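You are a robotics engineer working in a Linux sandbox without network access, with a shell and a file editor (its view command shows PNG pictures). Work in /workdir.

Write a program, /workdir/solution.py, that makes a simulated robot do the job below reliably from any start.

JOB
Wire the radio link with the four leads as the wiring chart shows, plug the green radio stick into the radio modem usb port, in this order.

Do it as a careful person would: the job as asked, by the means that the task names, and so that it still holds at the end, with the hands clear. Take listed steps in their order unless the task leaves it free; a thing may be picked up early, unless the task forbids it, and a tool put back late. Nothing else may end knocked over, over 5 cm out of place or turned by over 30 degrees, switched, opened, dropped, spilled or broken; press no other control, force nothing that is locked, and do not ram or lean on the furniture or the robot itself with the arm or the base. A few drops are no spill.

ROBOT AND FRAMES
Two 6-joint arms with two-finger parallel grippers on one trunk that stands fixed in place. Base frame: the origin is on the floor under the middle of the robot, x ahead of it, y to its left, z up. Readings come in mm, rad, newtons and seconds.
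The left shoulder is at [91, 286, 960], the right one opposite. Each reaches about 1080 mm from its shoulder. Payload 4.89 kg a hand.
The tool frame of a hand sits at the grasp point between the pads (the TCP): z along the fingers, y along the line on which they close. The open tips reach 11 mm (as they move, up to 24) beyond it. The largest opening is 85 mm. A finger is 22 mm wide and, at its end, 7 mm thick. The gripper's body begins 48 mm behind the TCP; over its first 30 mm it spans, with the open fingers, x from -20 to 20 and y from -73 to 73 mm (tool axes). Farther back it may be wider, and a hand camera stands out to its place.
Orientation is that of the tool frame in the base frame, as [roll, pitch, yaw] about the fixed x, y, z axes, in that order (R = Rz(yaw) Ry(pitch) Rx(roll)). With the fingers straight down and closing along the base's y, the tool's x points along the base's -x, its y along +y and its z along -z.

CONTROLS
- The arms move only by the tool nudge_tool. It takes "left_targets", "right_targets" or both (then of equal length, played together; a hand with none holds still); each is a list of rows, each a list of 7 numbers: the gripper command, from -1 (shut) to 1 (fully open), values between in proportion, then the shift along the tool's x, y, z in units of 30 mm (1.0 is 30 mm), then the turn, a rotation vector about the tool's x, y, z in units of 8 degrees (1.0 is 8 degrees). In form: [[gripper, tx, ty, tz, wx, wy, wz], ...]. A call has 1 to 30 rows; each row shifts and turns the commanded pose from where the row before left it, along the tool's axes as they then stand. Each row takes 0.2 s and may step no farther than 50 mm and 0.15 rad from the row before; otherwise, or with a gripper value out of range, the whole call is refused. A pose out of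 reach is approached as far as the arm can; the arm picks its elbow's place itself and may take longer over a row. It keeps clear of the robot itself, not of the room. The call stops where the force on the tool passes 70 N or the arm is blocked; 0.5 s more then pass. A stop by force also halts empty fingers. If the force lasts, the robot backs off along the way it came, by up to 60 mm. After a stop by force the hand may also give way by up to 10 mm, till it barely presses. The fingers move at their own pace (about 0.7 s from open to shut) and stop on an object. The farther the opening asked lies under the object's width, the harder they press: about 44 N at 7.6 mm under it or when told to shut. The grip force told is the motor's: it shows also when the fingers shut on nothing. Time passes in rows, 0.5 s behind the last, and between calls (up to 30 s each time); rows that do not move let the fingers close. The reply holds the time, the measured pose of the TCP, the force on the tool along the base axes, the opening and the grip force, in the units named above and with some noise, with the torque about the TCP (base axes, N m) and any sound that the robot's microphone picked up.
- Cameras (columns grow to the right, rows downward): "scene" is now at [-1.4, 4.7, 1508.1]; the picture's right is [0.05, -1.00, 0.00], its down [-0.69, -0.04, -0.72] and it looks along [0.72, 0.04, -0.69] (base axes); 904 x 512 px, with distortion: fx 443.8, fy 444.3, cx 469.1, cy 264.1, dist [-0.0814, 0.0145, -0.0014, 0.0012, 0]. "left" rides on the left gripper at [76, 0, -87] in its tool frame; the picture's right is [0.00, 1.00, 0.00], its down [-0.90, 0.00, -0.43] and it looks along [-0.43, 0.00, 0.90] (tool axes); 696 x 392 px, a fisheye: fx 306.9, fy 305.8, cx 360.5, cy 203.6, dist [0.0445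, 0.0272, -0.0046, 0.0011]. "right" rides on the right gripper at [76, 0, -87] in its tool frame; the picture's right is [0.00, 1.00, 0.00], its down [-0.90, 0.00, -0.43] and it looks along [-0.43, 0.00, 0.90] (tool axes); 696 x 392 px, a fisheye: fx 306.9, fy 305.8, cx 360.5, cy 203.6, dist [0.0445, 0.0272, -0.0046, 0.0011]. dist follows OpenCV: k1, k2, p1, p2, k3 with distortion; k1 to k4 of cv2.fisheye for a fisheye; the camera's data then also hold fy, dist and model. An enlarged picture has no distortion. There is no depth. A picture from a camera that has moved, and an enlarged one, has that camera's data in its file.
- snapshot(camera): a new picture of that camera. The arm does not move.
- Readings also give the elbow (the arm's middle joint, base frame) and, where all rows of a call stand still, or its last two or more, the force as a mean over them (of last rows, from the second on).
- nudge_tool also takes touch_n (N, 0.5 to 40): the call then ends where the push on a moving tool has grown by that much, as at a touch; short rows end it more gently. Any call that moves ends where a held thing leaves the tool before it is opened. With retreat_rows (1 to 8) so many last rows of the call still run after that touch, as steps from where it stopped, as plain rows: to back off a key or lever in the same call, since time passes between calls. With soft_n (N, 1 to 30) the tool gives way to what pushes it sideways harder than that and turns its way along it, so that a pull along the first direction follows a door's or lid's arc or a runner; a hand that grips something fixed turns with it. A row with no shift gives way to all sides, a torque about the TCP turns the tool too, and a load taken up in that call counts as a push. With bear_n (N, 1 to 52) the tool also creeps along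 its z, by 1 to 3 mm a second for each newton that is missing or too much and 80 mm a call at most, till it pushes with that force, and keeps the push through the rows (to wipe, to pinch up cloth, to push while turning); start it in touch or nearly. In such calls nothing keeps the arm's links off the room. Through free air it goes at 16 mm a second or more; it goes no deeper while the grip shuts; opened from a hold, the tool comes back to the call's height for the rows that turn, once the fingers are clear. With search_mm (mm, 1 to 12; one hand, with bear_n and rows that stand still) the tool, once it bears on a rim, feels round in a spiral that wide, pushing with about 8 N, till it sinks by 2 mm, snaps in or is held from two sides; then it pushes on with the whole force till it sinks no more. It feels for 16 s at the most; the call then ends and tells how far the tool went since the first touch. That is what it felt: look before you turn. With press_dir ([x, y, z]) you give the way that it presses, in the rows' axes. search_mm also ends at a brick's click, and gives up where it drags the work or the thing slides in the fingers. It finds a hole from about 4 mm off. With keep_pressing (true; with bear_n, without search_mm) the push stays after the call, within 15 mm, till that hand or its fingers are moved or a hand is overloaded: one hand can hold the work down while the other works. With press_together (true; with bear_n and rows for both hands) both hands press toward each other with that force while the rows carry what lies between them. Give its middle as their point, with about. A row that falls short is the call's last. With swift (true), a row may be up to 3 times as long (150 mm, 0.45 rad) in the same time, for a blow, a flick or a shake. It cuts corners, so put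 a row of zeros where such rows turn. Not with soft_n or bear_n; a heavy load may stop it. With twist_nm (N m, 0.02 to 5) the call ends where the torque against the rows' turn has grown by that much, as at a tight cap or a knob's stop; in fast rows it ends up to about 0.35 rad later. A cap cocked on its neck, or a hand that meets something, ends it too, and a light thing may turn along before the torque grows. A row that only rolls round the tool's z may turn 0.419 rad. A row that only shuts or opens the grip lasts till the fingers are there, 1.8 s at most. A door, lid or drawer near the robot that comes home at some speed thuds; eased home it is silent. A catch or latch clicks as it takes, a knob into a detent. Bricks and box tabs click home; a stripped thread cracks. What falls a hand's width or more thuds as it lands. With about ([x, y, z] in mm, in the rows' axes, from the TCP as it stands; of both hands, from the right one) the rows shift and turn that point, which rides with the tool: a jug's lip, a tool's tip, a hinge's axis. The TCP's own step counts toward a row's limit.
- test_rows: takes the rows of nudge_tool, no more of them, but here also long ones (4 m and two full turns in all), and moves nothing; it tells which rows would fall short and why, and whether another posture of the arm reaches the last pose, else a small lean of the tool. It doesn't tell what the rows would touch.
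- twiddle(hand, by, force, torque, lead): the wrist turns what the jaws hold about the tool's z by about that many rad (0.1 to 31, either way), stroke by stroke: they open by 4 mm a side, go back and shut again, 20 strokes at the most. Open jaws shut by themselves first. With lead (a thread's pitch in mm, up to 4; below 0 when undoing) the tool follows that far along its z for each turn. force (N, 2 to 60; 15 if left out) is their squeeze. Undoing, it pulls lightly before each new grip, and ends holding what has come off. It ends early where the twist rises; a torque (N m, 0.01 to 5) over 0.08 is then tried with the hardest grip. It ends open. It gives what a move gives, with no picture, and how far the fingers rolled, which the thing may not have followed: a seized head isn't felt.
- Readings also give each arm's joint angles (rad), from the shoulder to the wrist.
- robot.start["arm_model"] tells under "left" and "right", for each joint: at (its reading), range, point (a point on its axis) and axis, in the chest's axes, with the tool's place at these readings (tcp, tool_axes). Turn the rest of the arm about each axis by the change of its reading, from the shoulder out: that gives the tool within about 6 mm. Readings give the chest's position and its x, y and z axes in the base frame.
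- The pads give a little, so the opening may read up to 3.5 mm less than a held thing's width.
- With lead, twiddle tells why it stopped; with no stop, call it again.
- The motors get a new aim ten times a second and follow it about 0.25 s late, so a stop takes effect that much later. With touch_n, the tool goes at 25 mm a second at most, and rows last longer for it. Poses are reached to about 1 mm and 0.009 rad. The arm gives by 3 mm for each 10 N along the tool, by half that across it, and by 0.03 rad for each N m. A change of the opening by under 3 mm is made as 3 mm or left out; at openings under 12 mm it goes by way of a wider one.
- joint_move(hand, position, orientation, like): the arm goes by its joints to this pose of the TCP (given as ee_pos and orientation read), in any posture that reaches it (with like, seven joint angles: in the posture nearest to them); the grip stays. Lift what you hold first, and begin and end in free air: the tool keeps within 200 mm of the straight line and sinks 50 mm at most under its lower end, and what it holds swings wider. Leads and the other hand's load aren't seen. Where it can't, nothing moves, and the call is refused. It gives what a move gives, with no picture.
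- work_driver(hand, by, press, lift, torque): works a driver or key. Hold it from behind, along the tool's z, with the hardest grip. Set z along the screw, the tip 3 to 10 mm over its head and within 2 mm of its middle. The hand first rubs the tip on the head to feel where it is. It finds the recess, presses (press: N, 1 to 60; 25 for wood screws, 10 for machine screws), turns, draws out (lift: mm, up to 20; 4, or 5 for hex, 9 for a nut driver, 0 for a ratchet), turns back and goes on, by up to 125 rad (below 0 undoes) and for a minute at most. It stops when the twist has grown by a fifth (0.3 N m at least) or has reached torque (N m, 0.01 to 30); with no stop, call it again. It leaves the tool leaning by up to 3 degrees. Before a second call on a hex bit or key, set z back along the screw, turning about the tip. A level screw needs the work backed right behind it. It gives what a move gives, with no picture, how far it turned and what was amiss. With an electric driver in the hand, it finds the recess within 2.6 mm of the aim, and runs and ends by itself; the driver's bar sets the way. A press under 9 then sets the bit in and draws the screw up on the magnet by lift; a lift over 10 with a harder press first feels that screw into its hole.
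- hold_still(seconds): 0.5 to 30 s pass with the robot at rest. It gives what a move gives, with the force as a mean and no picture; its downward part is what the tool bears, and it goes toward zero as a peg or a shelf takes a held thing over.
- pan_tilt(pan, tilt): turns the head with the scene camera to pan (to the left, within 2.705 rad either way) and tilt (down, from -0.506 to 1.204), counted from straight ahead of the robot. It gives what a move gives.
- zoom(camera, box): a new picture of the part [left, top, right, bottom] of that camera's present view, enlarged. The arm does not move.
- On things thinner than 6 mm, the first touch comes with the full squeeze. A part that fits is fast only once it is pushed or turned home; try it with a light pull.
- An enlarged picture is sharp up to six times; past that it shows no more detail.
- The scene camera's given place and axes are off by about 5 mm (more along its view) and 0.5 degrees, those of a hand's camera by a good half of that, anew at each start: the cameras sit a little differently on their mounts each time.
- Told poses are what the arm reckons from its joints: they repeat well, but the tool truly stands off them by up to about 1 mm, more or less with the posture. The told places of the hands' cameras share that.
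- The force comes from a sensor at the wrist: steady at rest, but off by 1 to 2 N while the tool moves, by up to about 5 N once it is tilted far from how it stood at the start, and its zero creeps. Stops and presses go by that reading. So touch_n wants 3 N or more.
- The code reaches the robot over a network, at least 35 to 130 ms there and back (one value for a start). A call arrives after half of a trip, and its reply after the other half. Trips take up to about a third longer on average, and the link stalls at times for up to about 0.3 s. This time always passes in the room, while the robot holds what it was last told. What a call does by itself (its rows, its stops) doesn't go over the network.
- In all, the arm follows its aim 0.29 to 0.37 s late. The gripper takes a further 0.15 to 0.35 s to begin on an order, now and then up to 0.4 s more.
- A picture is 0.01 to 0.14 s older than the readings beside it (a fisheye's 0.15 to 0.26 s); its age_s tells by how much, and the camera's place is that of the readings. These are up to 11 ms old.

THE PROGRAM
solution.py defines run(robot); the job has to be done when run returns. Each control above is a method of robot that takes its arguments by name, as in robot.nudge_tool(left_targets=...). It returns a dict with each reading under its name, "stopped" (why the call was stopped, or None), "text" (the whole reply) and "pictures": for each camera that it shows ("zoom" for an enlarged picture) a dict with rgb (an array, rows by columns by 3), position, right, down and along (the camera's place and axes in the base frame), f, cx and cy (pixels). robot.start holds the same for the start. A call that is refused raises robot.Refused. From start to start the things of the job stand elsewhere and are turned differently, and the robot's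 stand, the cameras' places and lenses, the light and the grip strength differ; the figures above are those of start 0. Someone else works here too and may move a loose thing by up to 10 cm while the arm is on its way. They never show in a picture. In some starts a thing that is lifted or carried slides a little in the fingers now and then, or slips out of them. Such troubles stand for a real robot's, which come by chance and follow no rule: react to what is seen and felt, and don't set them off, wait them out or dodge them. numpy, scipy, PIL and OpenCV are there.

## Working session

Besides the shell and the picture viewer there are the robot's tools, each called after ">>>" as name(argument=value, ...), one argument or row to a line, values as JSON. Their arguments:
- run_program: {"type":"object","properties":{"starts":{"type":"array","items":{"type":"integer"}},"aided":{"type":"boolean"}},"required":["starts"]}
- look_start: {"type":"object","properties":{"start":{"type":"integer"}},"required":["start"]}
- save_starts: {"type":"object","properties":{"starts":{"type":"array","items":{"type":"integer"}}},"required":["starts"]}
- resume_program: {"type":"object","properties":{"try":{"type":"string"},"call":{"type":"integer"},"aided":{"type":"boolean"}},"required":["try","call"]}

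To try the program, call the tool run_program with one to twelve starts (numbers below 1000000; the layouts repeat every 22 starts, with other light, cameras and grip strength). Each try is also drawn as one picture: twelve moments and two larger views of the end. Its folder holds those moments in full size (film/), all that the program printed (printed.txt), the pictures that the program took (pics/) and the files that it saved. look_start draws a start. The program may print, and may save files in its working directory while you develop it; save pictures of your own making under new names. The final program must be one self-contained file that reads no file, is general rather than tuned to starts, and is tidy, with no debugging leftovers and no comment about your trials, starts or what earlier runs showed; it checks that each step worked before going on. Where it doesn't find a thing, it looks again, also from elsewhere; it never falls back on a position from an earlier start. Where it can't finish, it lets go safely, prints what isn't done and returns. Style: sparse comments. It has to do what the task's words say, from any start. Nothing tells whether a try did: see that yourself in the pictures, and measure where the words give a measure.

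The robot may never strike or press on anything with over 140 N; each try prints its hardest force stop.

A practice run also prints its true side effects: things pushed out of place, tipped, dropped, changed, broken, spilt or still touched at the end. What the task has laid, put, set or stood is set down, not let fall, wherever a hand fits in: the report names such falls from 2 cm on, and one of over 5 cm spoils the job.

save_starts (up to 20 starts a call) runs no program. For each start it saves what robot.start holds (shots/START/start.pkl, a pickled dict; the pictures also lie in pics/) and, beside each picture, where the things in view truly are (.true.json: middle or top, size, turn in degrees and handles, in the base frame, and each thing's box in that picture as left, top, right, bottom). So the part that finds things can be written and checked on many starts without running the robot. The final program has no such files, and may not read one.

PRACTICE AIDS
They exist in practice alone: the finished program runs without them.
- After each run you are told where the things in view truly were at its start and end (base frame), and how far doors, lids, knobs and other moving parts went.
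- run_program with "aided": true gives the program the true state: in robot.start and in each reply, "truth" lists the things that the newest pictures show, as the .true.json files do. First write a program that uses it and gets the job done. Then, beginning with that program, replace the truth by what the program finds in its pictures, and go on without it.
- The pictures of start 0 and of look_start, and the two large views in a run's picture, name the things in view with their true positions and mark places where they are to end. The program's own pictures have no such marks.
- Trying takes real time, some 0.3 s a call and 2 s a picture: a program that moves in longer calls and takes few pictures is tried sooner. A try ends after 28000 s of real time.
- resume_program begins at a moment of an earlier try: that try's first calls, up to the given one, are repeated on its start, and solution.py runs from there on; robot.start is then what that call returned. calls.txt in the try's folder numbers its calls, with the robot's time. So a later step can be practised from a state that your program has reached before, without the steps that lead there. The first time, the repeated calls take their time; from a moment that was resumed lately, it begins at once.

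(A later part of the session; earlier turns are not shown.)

View /workdir/v/a.png

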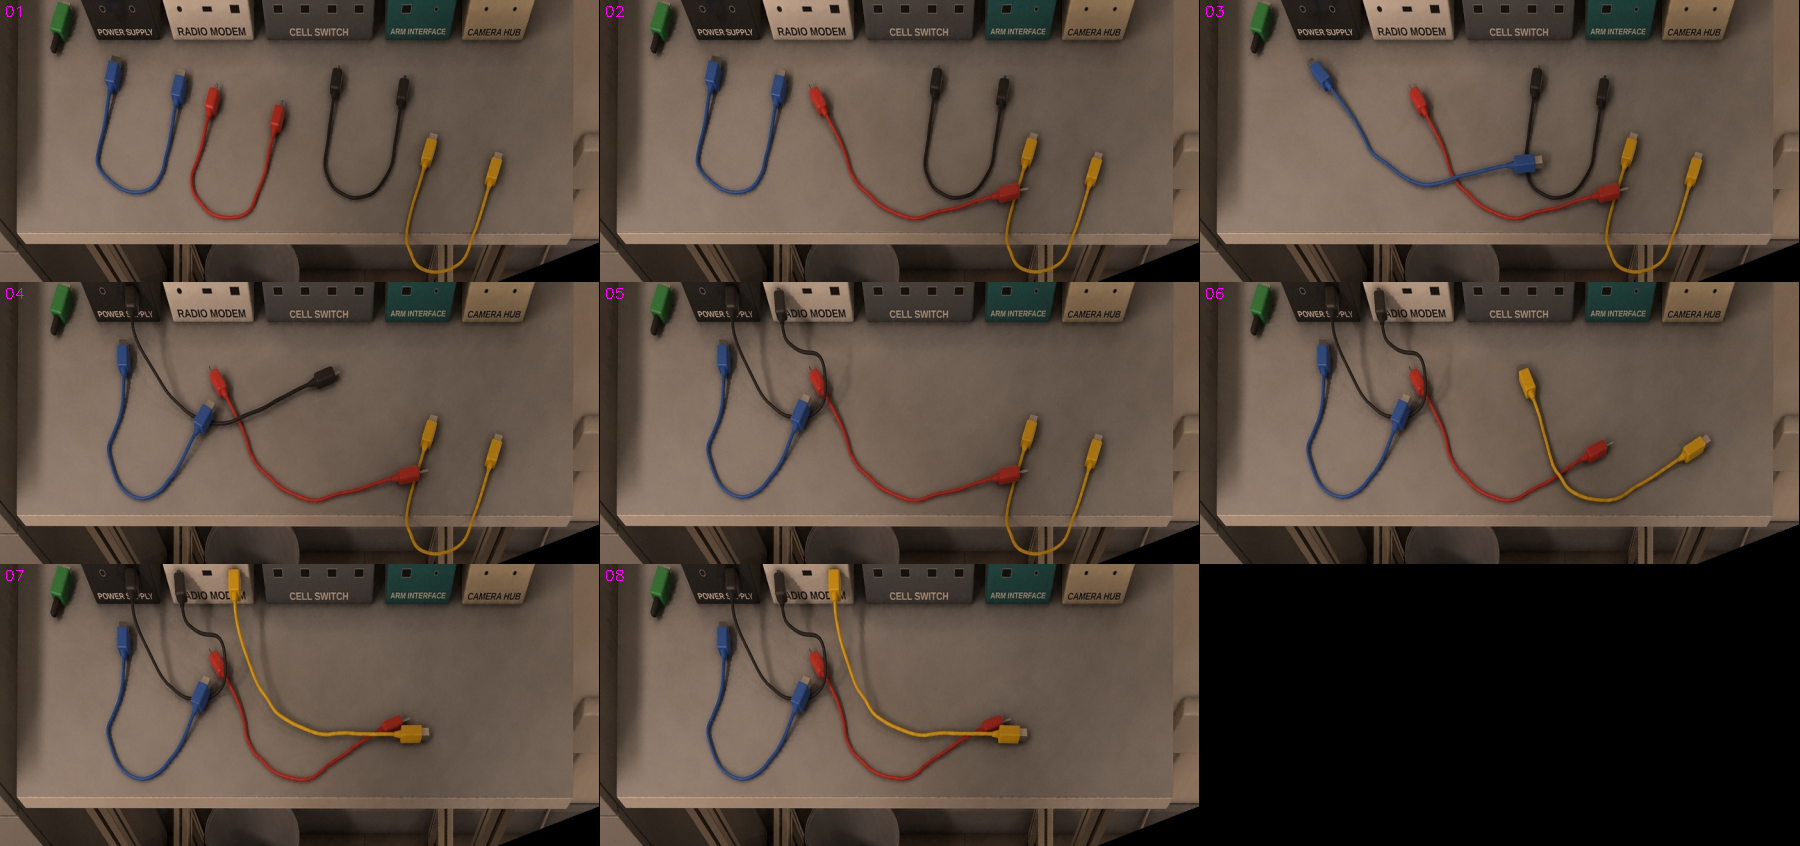

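```bash
cd /workdir && ls && wc -l src/* && cat build.sh
```

```text
__pycache__
benches.pkl
build.sh
cam.py
lib.py
mont.py
ov.py
pics
runs
shots
solution.py
src
start0
t2.py
t_ba.py
t_ba2.py
t_close.py
t_find.py
t_fit.py
t_guess.py
t_lay.py
t_over.py
t_shape.py
v
  115 src/a_geom.py
  134 src/b_bench.py
  106 src/c_arm.py
   67 src/d_hand.py
  218 src/e_plugs.py
  128 src/f_cell.py
  128 src/g_skills.py
   43 src/x_base.py
   50 src/x_close.py
   49 src/x_script.py
   45 src/x_survey.py
    9 src/x_t.py
   36 src/z_trace.py
 1128 total
#!/bin/bash
# usage: build.sh [main file]  -> solution.py (with tracing) and lib.py (for offline use)
cd /workdir
cat src/[a-w]_*.py > /tmp/body.py
cat /tmp/body.py src/z_trace.py > lib.py
cat /tmp/body.py src/z_trace.py $1 > solution.py
python3 -m py_compile solution.py
```

```bash
cd /workdir && cat src/a_geom.py src/b_bench.py src/c_arm.py
```

```text
"""Wire the radio link as its chart shows, then plug in the radio stick."""
import functools
import heapq
import itertools

import cv2
import numpy as np
from scipy import ndimage, optimize
from scipy.spatial.transform import Rotation

UP = np.array([0.0, 0.0, 1.0])


class Trouble(Exception):
    """A step did not work out."""


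def unit(heading):
    return np.array([np.cos(heading), np.sin(heading), 0.0])


def wrap(angle):
    return (angle + np.pi) % (2 * np.pi) - np.pi


def rot(vector):
    return cv2.Rodrigues(np.asarray(vector, float))[0]


def rotvec(matrix):
    return Rotation.from_matrix(matrix).as_rotvec()


class Pose:
    def __init__(self, p, R=np.eye(3)):
        self.p, self.R = np.array(p, float), R

    @staticmethod
    def level(p, heading):
        return Pose(p, rot(UP * heading))

    @property
    def heading(self):
        return np.arctan2(self.R[1, 0], self.R[0, 0])

    def __call__(self, points):
        return np.asarray(points, float) @ self.R.T + self.p

    def __mul__(self, other):
        return Pose(self(other.p), self.R @ other.R)

    def inv(self):
        return Pose(-self.R.T @ self.p, self.R.T)

    def shifted(self, by):
        return Pose(self.p + by, self.R)

    def varied(self, six):
        return self * Pose(six[:3], rot(six[3:]))


class View:
    """A picture with its camera; mount corrects the camera's told place."""

    def __init__(self, picture, mount=np.zeros(6)):
        self.rgb = np.asarray(picture["rgb"])
        u, _, v = np.linalg.svd(np.column_stack([picture[k] for k in ("right", "down", "along")]))
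        self.told = Pose(picture["position"], u @ v)
        self.pose = self.told.varied(mount)
        self.focal = np.array([picture["f"], picture.get("fy", picture["f"])])
        self.centre = np.array([picture["cx"], picture["cy"]])
        self.model = picture.get("model")
        self.dist = picture.get("dist")

    def project(self, points, pose=None):
        x, y, z = np.moveaxis((pose or self.pose).inv()(points), -1, 0)
        if self.model == "fisheye":
            r = np.hypot(x, y) + 1e-9
            t = np.arctan2(r, z)
            s = t * np.polyval([*self.dist[3::-1], 1], t * t) / r
            a, b = x * s, y * s
        else:
            z = np.maximum(z, 1e-3)
            a, b = np.clip(x / z, -9, 9), np.clip(y / z, -9, 9)
            if self.model:
                k1, k2, p1, p2, k3 = self.dist
                r2 = np.minimum(a * a + b * b, 2.5)
                s = np.polyval([k3, k2, k1, 1], r2)
                a, b = (a * s + 2 * p1 * a * b + p2 * (r2 + 2 * a * a),
                        b * s + 2 * p2 * a * b + p1 * (r2 + 2 * b * b))
        return np.stack([a, b], -1) * self.focal + self.centre

    def inside(self, pixels, margin=1):
        size = np.array(self.rgb.shape[1::-1])
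        return ((pixels >= margin) & (pixels < size - 1 - margin)).all(-1)

    def sample(self, points, image=None):
        """Values of the picture at a 2-d array of points, and which of them it shows."""
        uv = self.project(points).astype(np.float32)
        image = self.rgb if image is None else image
        values = cv2.remap(image, uv[..., 0], uv[..., 1], cv2.INTER_LINEAR, borderMode=cv2.BORDER_REPLICATE)
        return values, self.inside(uv)


def grid(xs, ys, zs):
    return np.squeeze(np.stack(np.meshgrid(xs, ys, zs, indexing="ij"), -1)).astype(float)


def log_colour(rgb, blur):
    return np.log(cv2.GaussianBlur(rgb.astype(np.float32), (0, 0), blur) + 8)



def disc(radius):
    return cv2.getStructuringElement(cv2.MORPH_ELLIPSE, (2 * radius + 1,) * 2)

# The bench frame: x into the devices (their faces at 0), y to the left, z up from the bench top.
DEVICE_DEPTH, DEVICE_HEIGHT, PORT_HEIGHT = 90.0, 80.0, 40.0
DEVICES = (  # middle, width, colour, ports from left to right
    (360.5, 100.0, (52, 54, 57), (("12V", "barrel", 22), ("24V", "barrel", -22))),
    (227.0, 126.0, (222, 222, 220), (("DC", "barrel", 41), ("USB", "usb", 0), ("LAN", "network", -41))),
    (61.5, 164.0, (86, 92, 99), (("1", "network", 60), ("2", "network", 20),
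                                  ("3", "network", -20), ("4", "network", -60))),
    (-91.5, 100.0, (45, 94, 100), (("NET", "network", 22), ("TRIG", "jack", -22))),
    (-209.5, 100.0, (180, 172, 149), (("IN", "jack", 21), ("OUT", "jack", -21))),
)
PORTS = {name: (np.array([0.0, middle + y, PORT_HEIGHT]), kind, colour)
         for middle, _, colour, ports in DEVICES for name, kind, y in ports}
MOUTHS = {"network": (13.0, 9.0), "usb": (13.0, 5.4), "barrel": (6.5,), "jack": (4.5,)}
USUAL_BENCH_HEIGHT, BENCH_COLOUR = 740.0, (145, 145, 147)


def guess_benches(view, count=8):
    """Places where the picture shows the colours of the row of devices, the best first."""
    cell, reach = 8.0, 53
    xs, ys = np.arange(-220, 1650, cell), np.arange(-1100, 1100, cell)
    image = log_colour(view.rgb, 1.5)
    spots = []
    for x, z, light in ((-25.0, 0.0, None), (0.0, 26.0, 0), (28.0, DEVICE_HEIGHT, 20)):
        values, seen = view.sample(grid(xs, ys, USUAL_BENCH_HEIGHT + z), image)
        values = np.where(seen[..., None], values, 0)
        for (middle, width, colour, _), k in itertools.product(DEVICES, (-0.36, 0.36)):
            colour = np.float32(BENCH_COLOUR) if light is None else np.float32(colour) + light
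            spots.append((values, [x, middle + width * k, 0], np.log(colour + 8)))
    found = []
    for heading in np.radians(np.arange(-81, 82, 3)):
        errors = []
        for values, point, colour in spots:
            i, j = np.round(rot(UP * heading) @ point / cell).astype(int)[:2] + reach
            errors.append(values[i:i + len(xs) - 2 * reach, j:j + len(ys) - 2 * reach] - colour)
        errors = np.array(errors)
        errors -= np.sort(errors, axis=0)[10:-10].mean(0)
        grey = errors.mean(-1)
        miss = (grey / 0.25) ** 2 + ((errors - grey[..., None]) ** 2).sum(-1) / 0.1 ** 2
        score = np.exp(-miss / 2).mean(0)
        i, j = np.unravel_index(score.argmax(), score.shape)
        found.append((score[i, j], xs[i + reach], ys[j + reach], heading))
    return [Pose.level([x, y, USUAL_BENCH_HEIGHT], heading) for _, x, y, heading in sorted(found)[:-count - 1:-1]]


def locate_bench(view):
    """The bench's frame as the scene camera has it, or None."""
    for bench in guess_benches(view):
        view.pose = view.told
        for reach in (24, 8, 4):
            pixels = find_ports(view, bench, reach)
            if len(pixels) < 3:
                break
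            bench, mounts, error = fit_bench(bench, [("scene", view, pixels)])
            view.pose = view.told.varied(mounts["scene"])
        trace("bench guess", bench.p, np.degrees(bench.heading), len(pixels))
        if len(pixels) >= 6 and error < 1.2:
            return bench
    return None


def port_pattern(name, cell, blur):
    _, kind, colour = PORTS[name]
    mouth = np.array(MOUTHS[kind]) / 2
    y, z = np.meshgrid(np.arange(-round(11 / cell), round(11 / cell) + 1) * cell,
                       np.arange(-round(8 / cell), round(8 / cell) + 1) * cell)
    out = np.hypot(y, z) - mouth[0] if len(mouth) == 1 else np.maximum(abs(y) - mouth[0], abs(z) - mouth[1])
    hole, ring = np.clip(0.5 - out / cell, 0, 1), np.clip(0.5 - (out - 0.7) / cell, 0, 1)
    pattern = 28 * hole + 165 * (ring - hole) + np.mean(colour) * (1 - ring)
    return cv2.GaussianBlur(pattern.astype(np.float32), (0, 0), blur / cell)


def port_match(view, bench, name, reach, cell):
    """How well the port's pattern fits at each shift on its face."""
    middle = PORTS[name][0]
    away = np.linalg.norm(bench(middle) - view.pose.p)
    pattern = port_pattern(name, cell, max(0.25, 0.7 * away / view.focal[0]))
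    n = round(reach / cell)
    rows, columns = (np.arange(-n - k // 2, n + k // 2 + 1) * cell for k in pattern.shape)
    points = np.swapaxes(grid(0, middle[1] + columns, middle[2] + rows), 0, 1)
    face, seen = view.sample(bench(points), view.rgb.mean(-1, dtype=np.float32))
    match = cv2.matchTemplate(face, pattern, cv2.TM_CCOEFF_NORMED)
    hidden = cv2.matchTemplate(np.float32(~seen), np.ones_like(pattern), cv2.TM_CCORR) > 0.5
    return np.where(hidden, 0, match)


def find_ports(view, bench, reach, names=PORTS):
    """Pixels of the ports that are seen within reach (mm) of where the bench puts them."""
    shift, near = np.zeros(3), min(reach, 5.0)
    if reach > near:
        total = sum(np.maximum(port_match(view, bench, name, reach, 0.5), 0) ** 2 for name in names)
        total = ndimage.gaussian_filter(ndimage.maximum_filter(total, 5), 2)
        i, j = np.unravel_index(total.argmax(), total.shape)
        shift = bench.R @ (np.array([0, j, i]) - np.array([0, 1, 1]) * (len(total) // 2)) * 0.5
    bench, cell, pixels = bench.shifted(shift), 0.25, {}
    for name in names:
        match = port_match(view, bench, name, near, cell)
        i, j = np.unravel_index(match.argmax(), match.shape)
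        if match[i, j] > 0.7 and 0 < min(i, j) and max(i, j) < len(match) - 1:
            fine = [(a - c) / (2 * (a - 2 * b + c) - 1e-9) for a, b, c in (match[i, j - 1:j + 2], match[i - 1:i + 2, j])]
            offset = np.array([0, j + fine[0] - len(match) // 2, i + fine[1] - len(match) // 2]) * cell
            pixels[name] = view.project(bench(PORTS[name][0] + offset))
    return pixels


def fit_bench(bench, sightings, finger_offsets={}):
    """Adjusts the bench and the cameras' mounts to sightings (camera, view, ports' pixels)."""
    cameras = sorted({camera for camera, _, _ in sightings})
    doubt = {"scene": [6] * 3 + [0.01] * 3, "left": [3] * 3 + [0.005] * 3, "right": [3] * 3 + [0.005] * 3}
    spread = np.concatenate([[200, 200, 30, 0.3]] + [doubt[c] for c in cameras])
    base = np.r_[bench.p, bench.heading, np.zeros(6 * len(cameras))]

    def misses(x):
        x = base + x * spread
        frame, out = Pose.level(x[:3], x[3]), []
        for camera, view, pixels in sightings:
            k = 4 + 6 * cameras.index(camera)
            points = frame([PORTS[name][0] for name in pixels])
            mm = np.linalg.norm(points - view.told.p, axis=1, keepdims=True) / view.focal[0]
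            out.append((view.project(points, view.told.varied(x[k:k + 6])) - list(pixels.values())) * mm)
        return np.concatenate(out).ravel()

    def cost(x):
        e = misses(x) / 0.3
        _, down, along = CAMERA.inv()(FINGER_MIDDLE)
        fingers = [(x * spread)[4 + 6 * k:10 + 6 * k] @ [1, 0, 0, 0, along, -down] + finger_offsets[c]
                   for k, c in enumerate(cameras) if c in finger_offsets]
        return np.r_[e / (1 + (e / 2) ** 2) ** 0.25, np.divide(fingers, 0.1), x]

    best = optimize.least_squares(cost, np.zeros(len(base))).x
    x = base + best * spread
    mounts = {c: x[4 + 6 * k:10 + 6 * k] for k, c in enumerate(cameras)}
    return Pose.level(x[:3], x[3]), mounts, np.sqrt(np.mean(misses(best) ** 2))


STILL = [0.0] * 6
FINGER_MIDDLE = np.array([11.0, 0.0, -8.0])
CAMERA = Pose([76.4, 0, -87.3], np.array([[0, -0.902, -0.431], [1, 0, 0], [0, -0.431, 0.902]]))


def tool_axes(heading, lean):
    """Fingers down, leaning towards the heading and closing across it."""
    return rot(UP * heading) @ rot([0, np.pi - lean, 0])


class Arm:
    def __init__(self, robot, side):
        self.robot, self.side, self.opening = robot, side, 85.0
        self.reply = robot.start
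        self.aim = self.pose
        model = robot.start["arm_model"][side]
        point, axis, tcp = (np.array(model[k]) for k in ("point", "axis", "tcp"))
        self.base = point[0] + robot.start["chest position"]
        self.upper, self.fore = (np.linalg.norm(np.cross(point[j] - point[i], axis[1])) for i, j in ((1, 3), (3, 4)))
        self.wrist = abs((point[6] - point[5]) @ axis[5])
        self.hand = abs((tcp - point[5]) @ axis[6])
        self.offset = (point[6] - point[0]) @ axis[1]

    @property
    def pose(self):
        return Pose(self.reply[self.side + "_ee_pos"],
                    Rotation.from_euler("xyz", self.reply[self.side + "_orientation"]).as_matrix())

    @property
    def gap(self):
        return self.reply[self.side + "_finger_gap"]

    @property
    def squeeze(self):
        return self.reply[self.side + "_gripper_force"]

    @property
    def force(self):
        return np.array(self.reply[self.side + "_wrist_force"])

    def posture(self, pose):
        """Reach to spare (mm), the arm's azimuth, and points along its links."""
        centre = pose.p - self.hand * pose.R[:, 2] - self.base
        radius = max(np.hypot(*centre[:2]), 1.0)
        azimuth = np.arctan2(centre[1], centre[0]) - np.arcsin(np.clip(self.offset / radius, -1, 1))
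        out, across = unit(azimuth), unit(azimuth + np.pi / 2)
        link = np.cross(pose.R[:, 2], across)
        wrist = centre - self.wrist * link / np.linalg.norm(link) - self.offset * across
        span = np.linalg.norm(wrist)
        rise = np.arctan2(wrist[2], wrist @ out) + np.arccos(
            np.clip((span ** 2 + self.upper ** 2 - self.fore ** 2) / (2 * span * self.upper), -1, 1))
        elbow = self.upper * (np.cos(rise) * out + np.sin(rise) * UP)
        side = self.offset * across
        points = self.base + np.array([side, elbow + side, elbow, wrist, wrist + side, centre])
        return min(self.upper + self.fore - span, radius - 230), azimuth, points

    def twist(self, pose):
        """Heading of the hand against the arm's azimuth."""
        return wrap(np.arctan2(-pose.R[0, 1], pose.R[1, 1]) - self.posture(pose)[1])

    def call(self, rows, **options):
        grip = float(np.clip(self.opening / 42.5 - 1, -1, 1))
        rows = [[grip, *map(float, row)] for row in rows]
        self.reply = self.robot.nudge_tool(**{self.side + "_targets": rows}, **options)
        for row in np.array(rows):
            self.aim = self.aim.varied(np.r_[row[1:4] * 30, row[4:] * np.radians(8)])
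        if self.reply["stopped"] or options.get("bear_n") or np.linalg.norm(self.aim.p - self.pose.p) > 4:
            self.aim = self.pose
        trace("   ", self.side, len(rows), "t", self.reply["time_s"], self.pose.p, "F", self.force, "gap", self.gap,
              (self.reply["stopped"] or "")[:110], *[l for l in self.reply["text"].split("\n") if "heard" in l])
        return self.reply["stopped"]

    def follow(self, poses, step=40.0, **options):
        """Moves through the poses; tells why it stopped short, or None."""
        rows, at = [], self.aim
        for goal in poses:
            legs = [goal]
            if abs(self.twist(goal) - self.twist(at)) > 2.0:
                turn = self.twist(goal) - self.twist(at) + self.posture(goal)[1] - self.posture(at)[1]
                legs.insert(0, Pose((at.p + goal.p) / 2, rot(UP * turn / 2) @ at.R))
            for leg in legs:
                shift, turn = leg.p - at.p, rotvec(at.R.T @ leg.R)
                n = int(max(np.linalg.norm(shift) / step, np.linalg.norm(turn) / min(0.13, step / 200))) + 1
                for _ in range(n):
                    rows.append(np.r_[at.R.T @ shift / n / 30, turn / n / np.radians(8)])
                    at = Pose(at.p + shift / n, at.R @ rot(turn / n))
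        for part in np.array_split(rows, -(-len(rows) // 30)):
            stopped = self.call(part, **options)
            if stopped:
                return stopped
        return None

    def move(self, *poses, step=40.0, exact=False):
        stopped = self.follow(poses, step)
        goal = poses[-1]
        miss = goal.p - self.pose.p
        if not stopped and np.linalg.norm(miss) > (0.6 if exact else 4):
            stopped = self.follow([Pose(self.aim.p + miss, goal.R)], step)
        if stopped or np.linalg.norm(goal.p - self.pose.p) > 5:
            raise Trouble(f"the {self.side} hand did not get where it was sent")

    def fingers(self, opening):
        self.opening = opening
        self.call([STILL])
```

```bash
cd /workdir && cat src/d_hand.py src/e_plugs.py
```

```text
BENCH_FRONT, BENCH_BACK, BENCH_RIGHT, BENCH_LEFT = -300.0, 200.0, -335.0, 535.0
DEVICE_BOXES = [((0, m - w / 2, 0), (DEVICE_DEPTH, m + w / 2, DEVICE_HEIGHT)) for m, w, _, _ in DEVICES]
ROW_LEFT, ROW_RIGHT = DEVICE_BOXES[0][1][1], DEVICE_BOXES[-1][0][1]
FURNITURE = [((170, -160, 0), (260, 412, 420)), ((210, -2000, -800), (400, 2000, 2000)),  # chart, wall
             ((-330, 562, -800), (260, 1100, 112)), ((40, 600, 0), (260, 1100, 270))]  # drawer unit, its bins
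OBSTACLES = np.array(DEVICE_BOXES + FURNITURE, float)


def corners(low, high):
    return np.array(list(itertools.product(*zip(low, high))), float)


def tip_length(gap):
    """How far the fingertips reach beyond the TCP."""
    return np.sqrt(57.5 ** 2 - (gap / 2 - 5.7) ** 2) - 33.2


def hand_parts(gap):
    """The hand as six-sided solids in the tool frame."""
    g, t = gap / 2, tip_length(gap)
    links = [(11, (g, g + 7.5, t), (g, g + 8, t - 8)), (11, (g, g + 11, t - 8), (g, g + 16, t - 38)),
             (13.5, (g + 3, g + 20, t - 36), (g + 6, g + 33, t - 48)), (13.5, (g + 16, g + 33, t - 48), (54, 70, -68)),
             (19.5, (g + 1, g + 14, t - 40), (6, 20, -70))]
    parts = [np.array([[[(x, side * y, z) for x in (-w, w)] for y in (y0, y1)] for y0, y1, z in ends])
             for w, *ends in links for side in (-1, 1)]
    for low, high in (((-20, -36, -75), (20, 36, -48)), ((-14, -72, -80), (14, 72, -64)),
                      ((-40, -42, -190), (40, 42, -75)), ((38, -16, -125), (98, 16, -72))):
        parts.append(corners(low, high).reshape(2, 2, 2, 3))
    return parts


@functools.lru_cache
def hand_points(gap):
    blend = np.linspace([1, 0], [0, 1], 5)
    return np.concatenate([np.einsum("ai,bj,ck,ijkx->abcx", blend, blend, blend, part).reshape(-1, 3)
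                           for part in hand_parts(gap)])


def clearance(points):
    """Least distance from points of the bench frame to the devices and the furniture."""
    beyond = np.maximum(OBSTACLES[:, None, 0] - points, points - OBSTACLES[:, None, 1])
    return (np.linalg.norm(np.maximum(beyond, 0), axis=-1) + np.minimum(beyond.max(-1), 0)).min()


def fill_hull(mask, pixels):
    hull = cv2.convexHull(np.float32(np.clip(pixels, -20000, 20000)).reshape(-1, 2))
    cv2.fillConvexPoly(mask, np.int32(np.round(hull * 16)), 1, shift=4)


def hand_mask(view, gap):
    """Where a hand camera's picture shows the hand itself."""
    mask = np.zeros(view.rgb.shape[:2], np.uint8)
    tool = view.told * CAMERA.inv()
    for part in hand_parts(gap)[:-2]:
        fill_hull(mask, view.project(tool(part.reshape(-1, 3))))
    return mask



def finger_offset(view, tool):
    """How far to the side a hand camera's data put the middle between the open fingers."""
    ys = np.arange(-350, 351) * 0.2
    faces, _ = view.sample(tool(FINGER_MIDDLE + grid(0, ys, np.arange(-15, 13, 0.5))))
    edges = abs(ndimage.gaussian_filter1d(np.log(faces.mean(-1) + 8), 1.5, axis=0, order=1))
    edges = np.median(edges, axis=1) * (abs(ys) > 36)
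    return (np.convolve(edges, edges)[640:761].argmax() - 60) * 0.1

class Shape:
    """A plug in its own frame: the origin in the middle of its body, x towards its nose."""

    def __init__(self, body, rounding, nose, tail):
        self.half = np.array(body) / 2
        front = self.half[0]
        self.tip, self.end = front + nose[0], -front - tail[0]
        ball = np.array([v for v in itertools.product((-1, 0, 1), repeat=3) if any(v)], float)
        ball *= rounding / np.linalg.norm(ball, axis=1, keepdims=True)
        self.body = (corners(rounding - self.half, self.half - rounding)[:, None] + ball).reshape(-1, 3)
        self.nose = corners((front, -nose[1] / 2, -nose[2] / 2), (self.tip, nose[1] / 2, nose[2] / 2))
        self.tail = self.cone(-front, tail[1] / 2, self.end, tail[2] / 2)
        self.cord = self.cone(self.end + 1, 2.4, self.end - 9, 2.4)

    @staticmethod
    def cone(x0, r0, x1, r1):
        turn = np.arange(16) * np.pi / 8
        return np.concatenate([np.c_[np.full(16, x), r * np.cos(turn), r * np.sin(turn)] for x, r in ((x0, r0), (x1, r1))])


BOOT = (10.2, 10.4, 6.1)
NETWORK = Shape((31.7, 16, 15), 1.6, (13, 12, 8), BOOT)
SHAPES = {"blue": NETWORK, "yellow": NETWORK,
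          "red": Shape((31.4, 15.9, 15), 3.3, (14, 3.5, 3.5), BOOT),
          "black": Shape((31.4, 15.75, 14.8), 3.3, (10, 5.5, 5.5), BOOT),
          "green": Shape((44, 20, 16), 2.6, (12, 12, 4.5), (23, 8.5, 8))}
LEADS = ("black", "yellow", "blue", "red")


def tints(image):
    """From a logarithmic picture, for each colour one that rises by about 1 from the bench to that colour."""
    r, g, b = np.moveaxis(image, -1, 0)
    return {"blue": (b - np.maximum(r, g)) / 0.42, "red": (r - np.maximum(g, b)) / 0.85,
            "yellow": (np.minimum(r, g) - b) / 0.8, "green": (g - np.maximum(r, b)) / 0.5,
            "black": -np.maximum(np.maximum(r, g), b)}


def colour_maps(view, bench):
    """For each colour a picture that is about 1 on things of that colour and 0 elsewhere."""
    scale = view.focal[0] * max(-view.pose.R[2, 2], 0.4) / (view.pose.p[2] - bench.p[2])
    image = log_colour(view.rgb, float(np.clip(0.25 * scale, 0.6, 1.3)))
    top = grid(np.arange(BENCH_FRONT, 150, 4), np.arange(BENCH_RIGHT, BENCH_LEFT, 4), 0)
    values, seen = view.sample(bench(top), image)
    seen &= ~behind_devices(bench.inv()(view.pose.p), top)
    values = values[seen] if seen.sum() > 30 else image.reshape(-1, 3)
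    tint = values - values.mean(1, keepdims=True)
    grey = np.linalg.norm(tint - np.median(tint, axis=0), axis=1) < 0.15
    maps = tints(image - np.float32(np.median(values[grey] if grey.any() else values, axis=0)))
    dark = maps.pop("black")
    small = cv2.resize(dark, None, fx=min(1, 0.5 / scale), fy=min(1, 0.5 / scale), interpolation=cv2.INTER_AREA)
    around = cv2.morphologyEx(small, cv2.MORPH_OPEN, disc(11))
    around = cv2.resize(cv2.GaussianBlur(np.maximum(around, -0.15), (0, 0), 2), dark.shape[::-1])
    maps["black"] = (dark - around - 0.4) / 0.5 - 2 * np.clip(np.max(list(maps.values()), axis=0) - 0.3, 0, 1)
    return {name: np.clip(value, 0, 1.3).astype(np.float32) for name, value in maps.items()}


def behind_devices(eye, points):
    """Which points of the bench frame are hidden from eye by a device."""
    hidden = np.zeros(points.shape[:-1], bool)
    way = np.where(abs(points - eye) < 1e-6, 1e-6, points - eye)
    for low, high in np.array(DEVICE_BOXES):
        a, b = (low - 2 - eye) / way, (high + 2 - eye) / way
        hidden |= np.minimum(a, b).max(-1) < np.minimum(np.maximum(a, b).min(-1), 1)
    return hidden


class Plan:
    """Colour maps of the bench top as seen from above, in cells of 1 mm."""

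    def __init__(self, low, high):
        self.low = np.array(low, float)
        self.points = grid(np.arange(low[0], high[0]), np.arange(low[1], high[1]), 0)
        self.seen = np.zeros(self.points.shape[:2], bool)
        self.high = {name: np.zeros(self.seen.shape, np.float32) for name in SHAPES}
        self.flat = {name: np.zeros(self.seen.shape, np.float32) for name in SHAPES}
        self.eye, self.views = None, []

    def add(self, view, bench, maps, hidden):
        self.eye = bench.inv()(view.pose.p)
        self.views.append(view)
        for layer, height in ((self.flat, 2.5), (self.high, 7.5)):
            points = self.points + UP * height
            covered, seen = view.sample(bench(points), hidden)
            seen &= (covered == 0) & ~behind_devices(self.eye, points)
            for name in layer:
                layer[name][seen] = view.sample(bench(points), maps[name])[0][seen]
            x, y = self.points[..., 0], self.points[..., 1]
            layer["black"][(x < BENCH_FRONT + 2) | (y < BENCH_RIGHT + 2) | (y > BENCH_LEFT - 4)
                           | (x > -3) & (y > ROW_RIGHT - 3) & (y < ROW_LEFT + 3)] = 0
        self.seen |= seen

    def outline(self, colour, at, heading, size=45):
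        """Weights that favour the plug's own outline and disfavour a band around it."""
        shape, frame = SHAPES[colour], Pose.level([*at, 7.5], heading)
        inner, spared = (np.zeros((2 * size + 1,) * 2, np.uint8) for _ in range(2))
        tails = [] if colour == "green" else [(inner, shape.tail), (inner, shape.cord)]
        stub = Shape.cone(shape.end, 3, shape.end - 18, 9)
        for mask, part in [(inner, shape.body), (spared, stub), (spared, shape.nose), *tails]:
            ray = frame(part) - self.eye
            flat = self.eye + ray * ((7.5 - self.eye[2]) / ray[:, 2:])
            fill_hull(mask, flat[:, 1::-1] - at[::-1] + size)
        band = (cv2.dilate(inner, np.ones((9, 9), np.uint8)) > 0) & (inner == 0) & (spared == 0)
        core = cv2.erode(inner, np.ones((3, 3), np.uint8))
        return np.float32(core / max(core.sum(), 1) - band / band.sum()), inner

    def find(self, colour, count):
        """Up to count plugs of a colour as (fit, pose in the bench frame), the clearest first."""
        pad = 60
        image = np.pad(np.minimum(self.high[colour], 1), pad)
        if colour == "black":
            others = np.uint8(np.max([self.high[name] for name in SHAPES if name != colour], axis=0) > 0.5)
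            shade = cv2.dilate(cv2.morphologyEx(others, cv2.MORPH_OPEN, disc(5)), disc(11))
            image *= np.pad(1 - np.float32(0.5) * shade, pad, constant_values=1)
        cords = np.pad(cv2.dilate(np.minimum(self.high["black" if colour == "green" else colour], 1), disc(4)), pad)
        blobs, found = cv2.GaussianBlur(image, (0, 0), 5), []
        for _ in range(count + 4):
            i, j = np.unravel_index(blobs.argmax(), blobs.shape)
            if blobs[i, j] < 0.4:
                break
            at, best = self.low + [i - pad, j - pad], None
            for heading in np.radians(np.arange(0, 360, 10)):
                weights, inner = self.outline(colour, at, heading)
                match = cv2.matchTemplate(image[i - 55:i + 56, j - 55:j + 56], weights, cv2.TM_CCORR)
                a, b = np.unravel_index(match.argmax(), match.shape)
                fit = rank = match[a, b]
                behind = [i + a - 10, j + b - 10] - np.outer(np.arange(32, 46), unit(heading)[:2])
                rank += 0.2 * ndimage.map_coordinates(cords, behind.T, order=1).mean()
                if best is None or rank > best[0]:
                    best = rank, fit, heading, i + a - 10, j + b - 10, inner
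            _, fit, heading, a, b, inner = best
            cv2.circle(blobs, (int(j), int(i)), 11, 0, -1)
            if fit > 0.35:
                found.append((fit, Pose.level([*(self.low + [a - pad, b - pad]), SHAPES[colour].half[2]], heading)))
                for layer in (image, blobs):
                    layer[a - 45:a + 46, b - 45:b + 46] *= 1 - cv2.dilate(inner, np.ones((3, 3), np.uint8))
        return sorted(found, key=lambda f: -f[0])[:count]


def contour(view, colour, pose, hidden):
    """Points of the plug (its own frame) on its visible outline, with outward normals in the picture."""
    shape = SHAPES[colour]
    parts = [shape.body] if colour == "green" else [shape.body, shape.tail]
    covers = {"green": [shape.tail], "black": [shape.cord, shape.nose]}.get(colour, [shape.cord])
    scale = view.focal[0] / np.linalg.norm(pose.p - view.pose.p)
    hulls = [cv2.convexHull(np.float32(view.project(pose(part)))) for part in parts + covers]
    points, normals = [], []
    for k, part in enumerate(parts):
        pixels = view.project(pose(part))
        ring = cv2.convexHull(np.float32(pixels), returnPoints=False).ravel()
        lengths = np.r_[0, np.cumsum(np.linalg.norm(pixels[np.roll(ring, -1)] - pixels[ring], axis=1))]
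        for s in np.arange(0, lengths[-1], 0.8 * scale):
            n = np.searchsorted(lengths, s, "right") - 1
            a, b, w = ring[n], ring[(n + 1) % len(ring)], (s - lengths[n]) / (lengths[n + 1] - lengths[n])
            pixel, edge = pixels[a] * (1 - w) + pixels[b] * w, pixels[b] - pixels[a]
            normal = np.array([edge[1], -edge[0]]) / np.linalg.norm(edge)
            normal *= np.sign(normal @ (pixel - pixels.mean(0)))
            beside = pixel + normal * scale
            if view.inside(beside) and not hidden[int(beside[1]), int(beside[0])] and all(
                    cv2.pointPolygonTest(h, tuple(map(float, pixel)), True) < -0.7 * scale
                    for m, h in enumerate(hulls) if m != k):
                points.append(part[a] * (1 - w) + part[b] * w)
                normals.append(normal)
    return np.array(points).reshape(-1, 3), np.array(normals).reshape(-1, 2), scale


def edge_lines(view, image, colour, pose, hidden, reach):
    """The outline's points and normals, and how sharp an edge lies at each step (mm) along the normals."""
    points, normals, scale = contour(view, colour, pose, hidden)
    steps = np.arange(-round(reach * 10), round(reach * 10) + 1) * 0.1
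    line = view.project(pose(points))[:, None] + steps[:, None] * scale * normals[:, None]
    values = ndimage.map_coordinates(image, [line[..., 1], line[..., 0]], order=1, mode="nearest")
    if colour == "black":
        values = -np.exp(-values) / np.exp(-values).mean(1, keepdims=True)
    blur = max(2.0, 7 / scale)
    fall = -3.5 * blur * ndimage.gaussian_filter1d(values, blur, axis=1, order=1, mode="nearest")
    return points, normals / scale, steps, np.maximum(fall, -0.5 * fall) if colour == "black" else fall


def fit_plug(view, colour, start, spread, hidden):
    """Lays the plug's outline on the picture's edges, within spread of start; gives the pose and the share matched."""
    image = tints(log_colour(view.rgb, 0.7))[colour]
    spread, x, share = np.array(spread, float), np.zeros(6), 0.0
    full, least = (0.4, 0.1) if colour == "black" else (0.5, 0.2)

    def shifts(x, points, normals, pose):
        return ((view.project(start.varied(x * spread)(points)) - view.project(pose(points))) * normals).sum(1)

    loosest = np.argsort(spread * [1, 1, 1, 8, 25, 25])[-3:]
    for span in (1.0, 0.25):
        pose = start.varied(x * spread)
        points, normals, steps, sharp = edge_lines(view, image, colour, pose, hidden, 14 * span)
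        if len(points) < 15:
            return start, 0.0
        sharp = ndimage.maximum_filter1d(np.clip(sharp / full, 0, 1), 13 if span == 1 else 7, axis=1)
        slopes = np.array([shifts(x + 0.05 * np.eye(6)[k], points, normals, pose) / 0.05 for k in loosest])
        trials = grid(*[np.linspace(-span, span, 19 if span == 1 else 11)] * 3).reshape(-1, 3)
        index = np.clip(np.round((trials @ slopes - steps[0]) * 10).astype(int), 0, len(steps) - 1)
        score = sharp[np.arange(len(points)), index].mean(1) - 0.02 * ((trials + x[loosest]) ** 2).sum(1)
        x[loosest] += trials[score.argmax()]
    for reach in (1.6, 1.0, 0.8):
        pose = start.varied(x * spread)
        points, normals, steps, sharp = edge_lines(view, image, colour, pose, hidden, reach + 0.4)
        k = (sharp * np.maximum(1 - 0.6 * (steps / reach) ** 2, 0)).argmax(1)
        good = sharp[np.arange(len(k)), k] > least
        if good.sum() < 12:
            return pose, 0.0

        def misses(x):
            return shifts(x, points[good], normals[good], pose) - steps[k[good]]

        def cost(x):
            e = misses(x) / (0.25 * reach)
            return np.r_[0.5 * e / np.sqrt(1 + e * e / 2), 2 * x]

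        x = optimize.least_squares(cost, x).x
        share = (abs(misses(x)) < 0.5).sum() / len(points)
    return start.varied(x * spread), share
```

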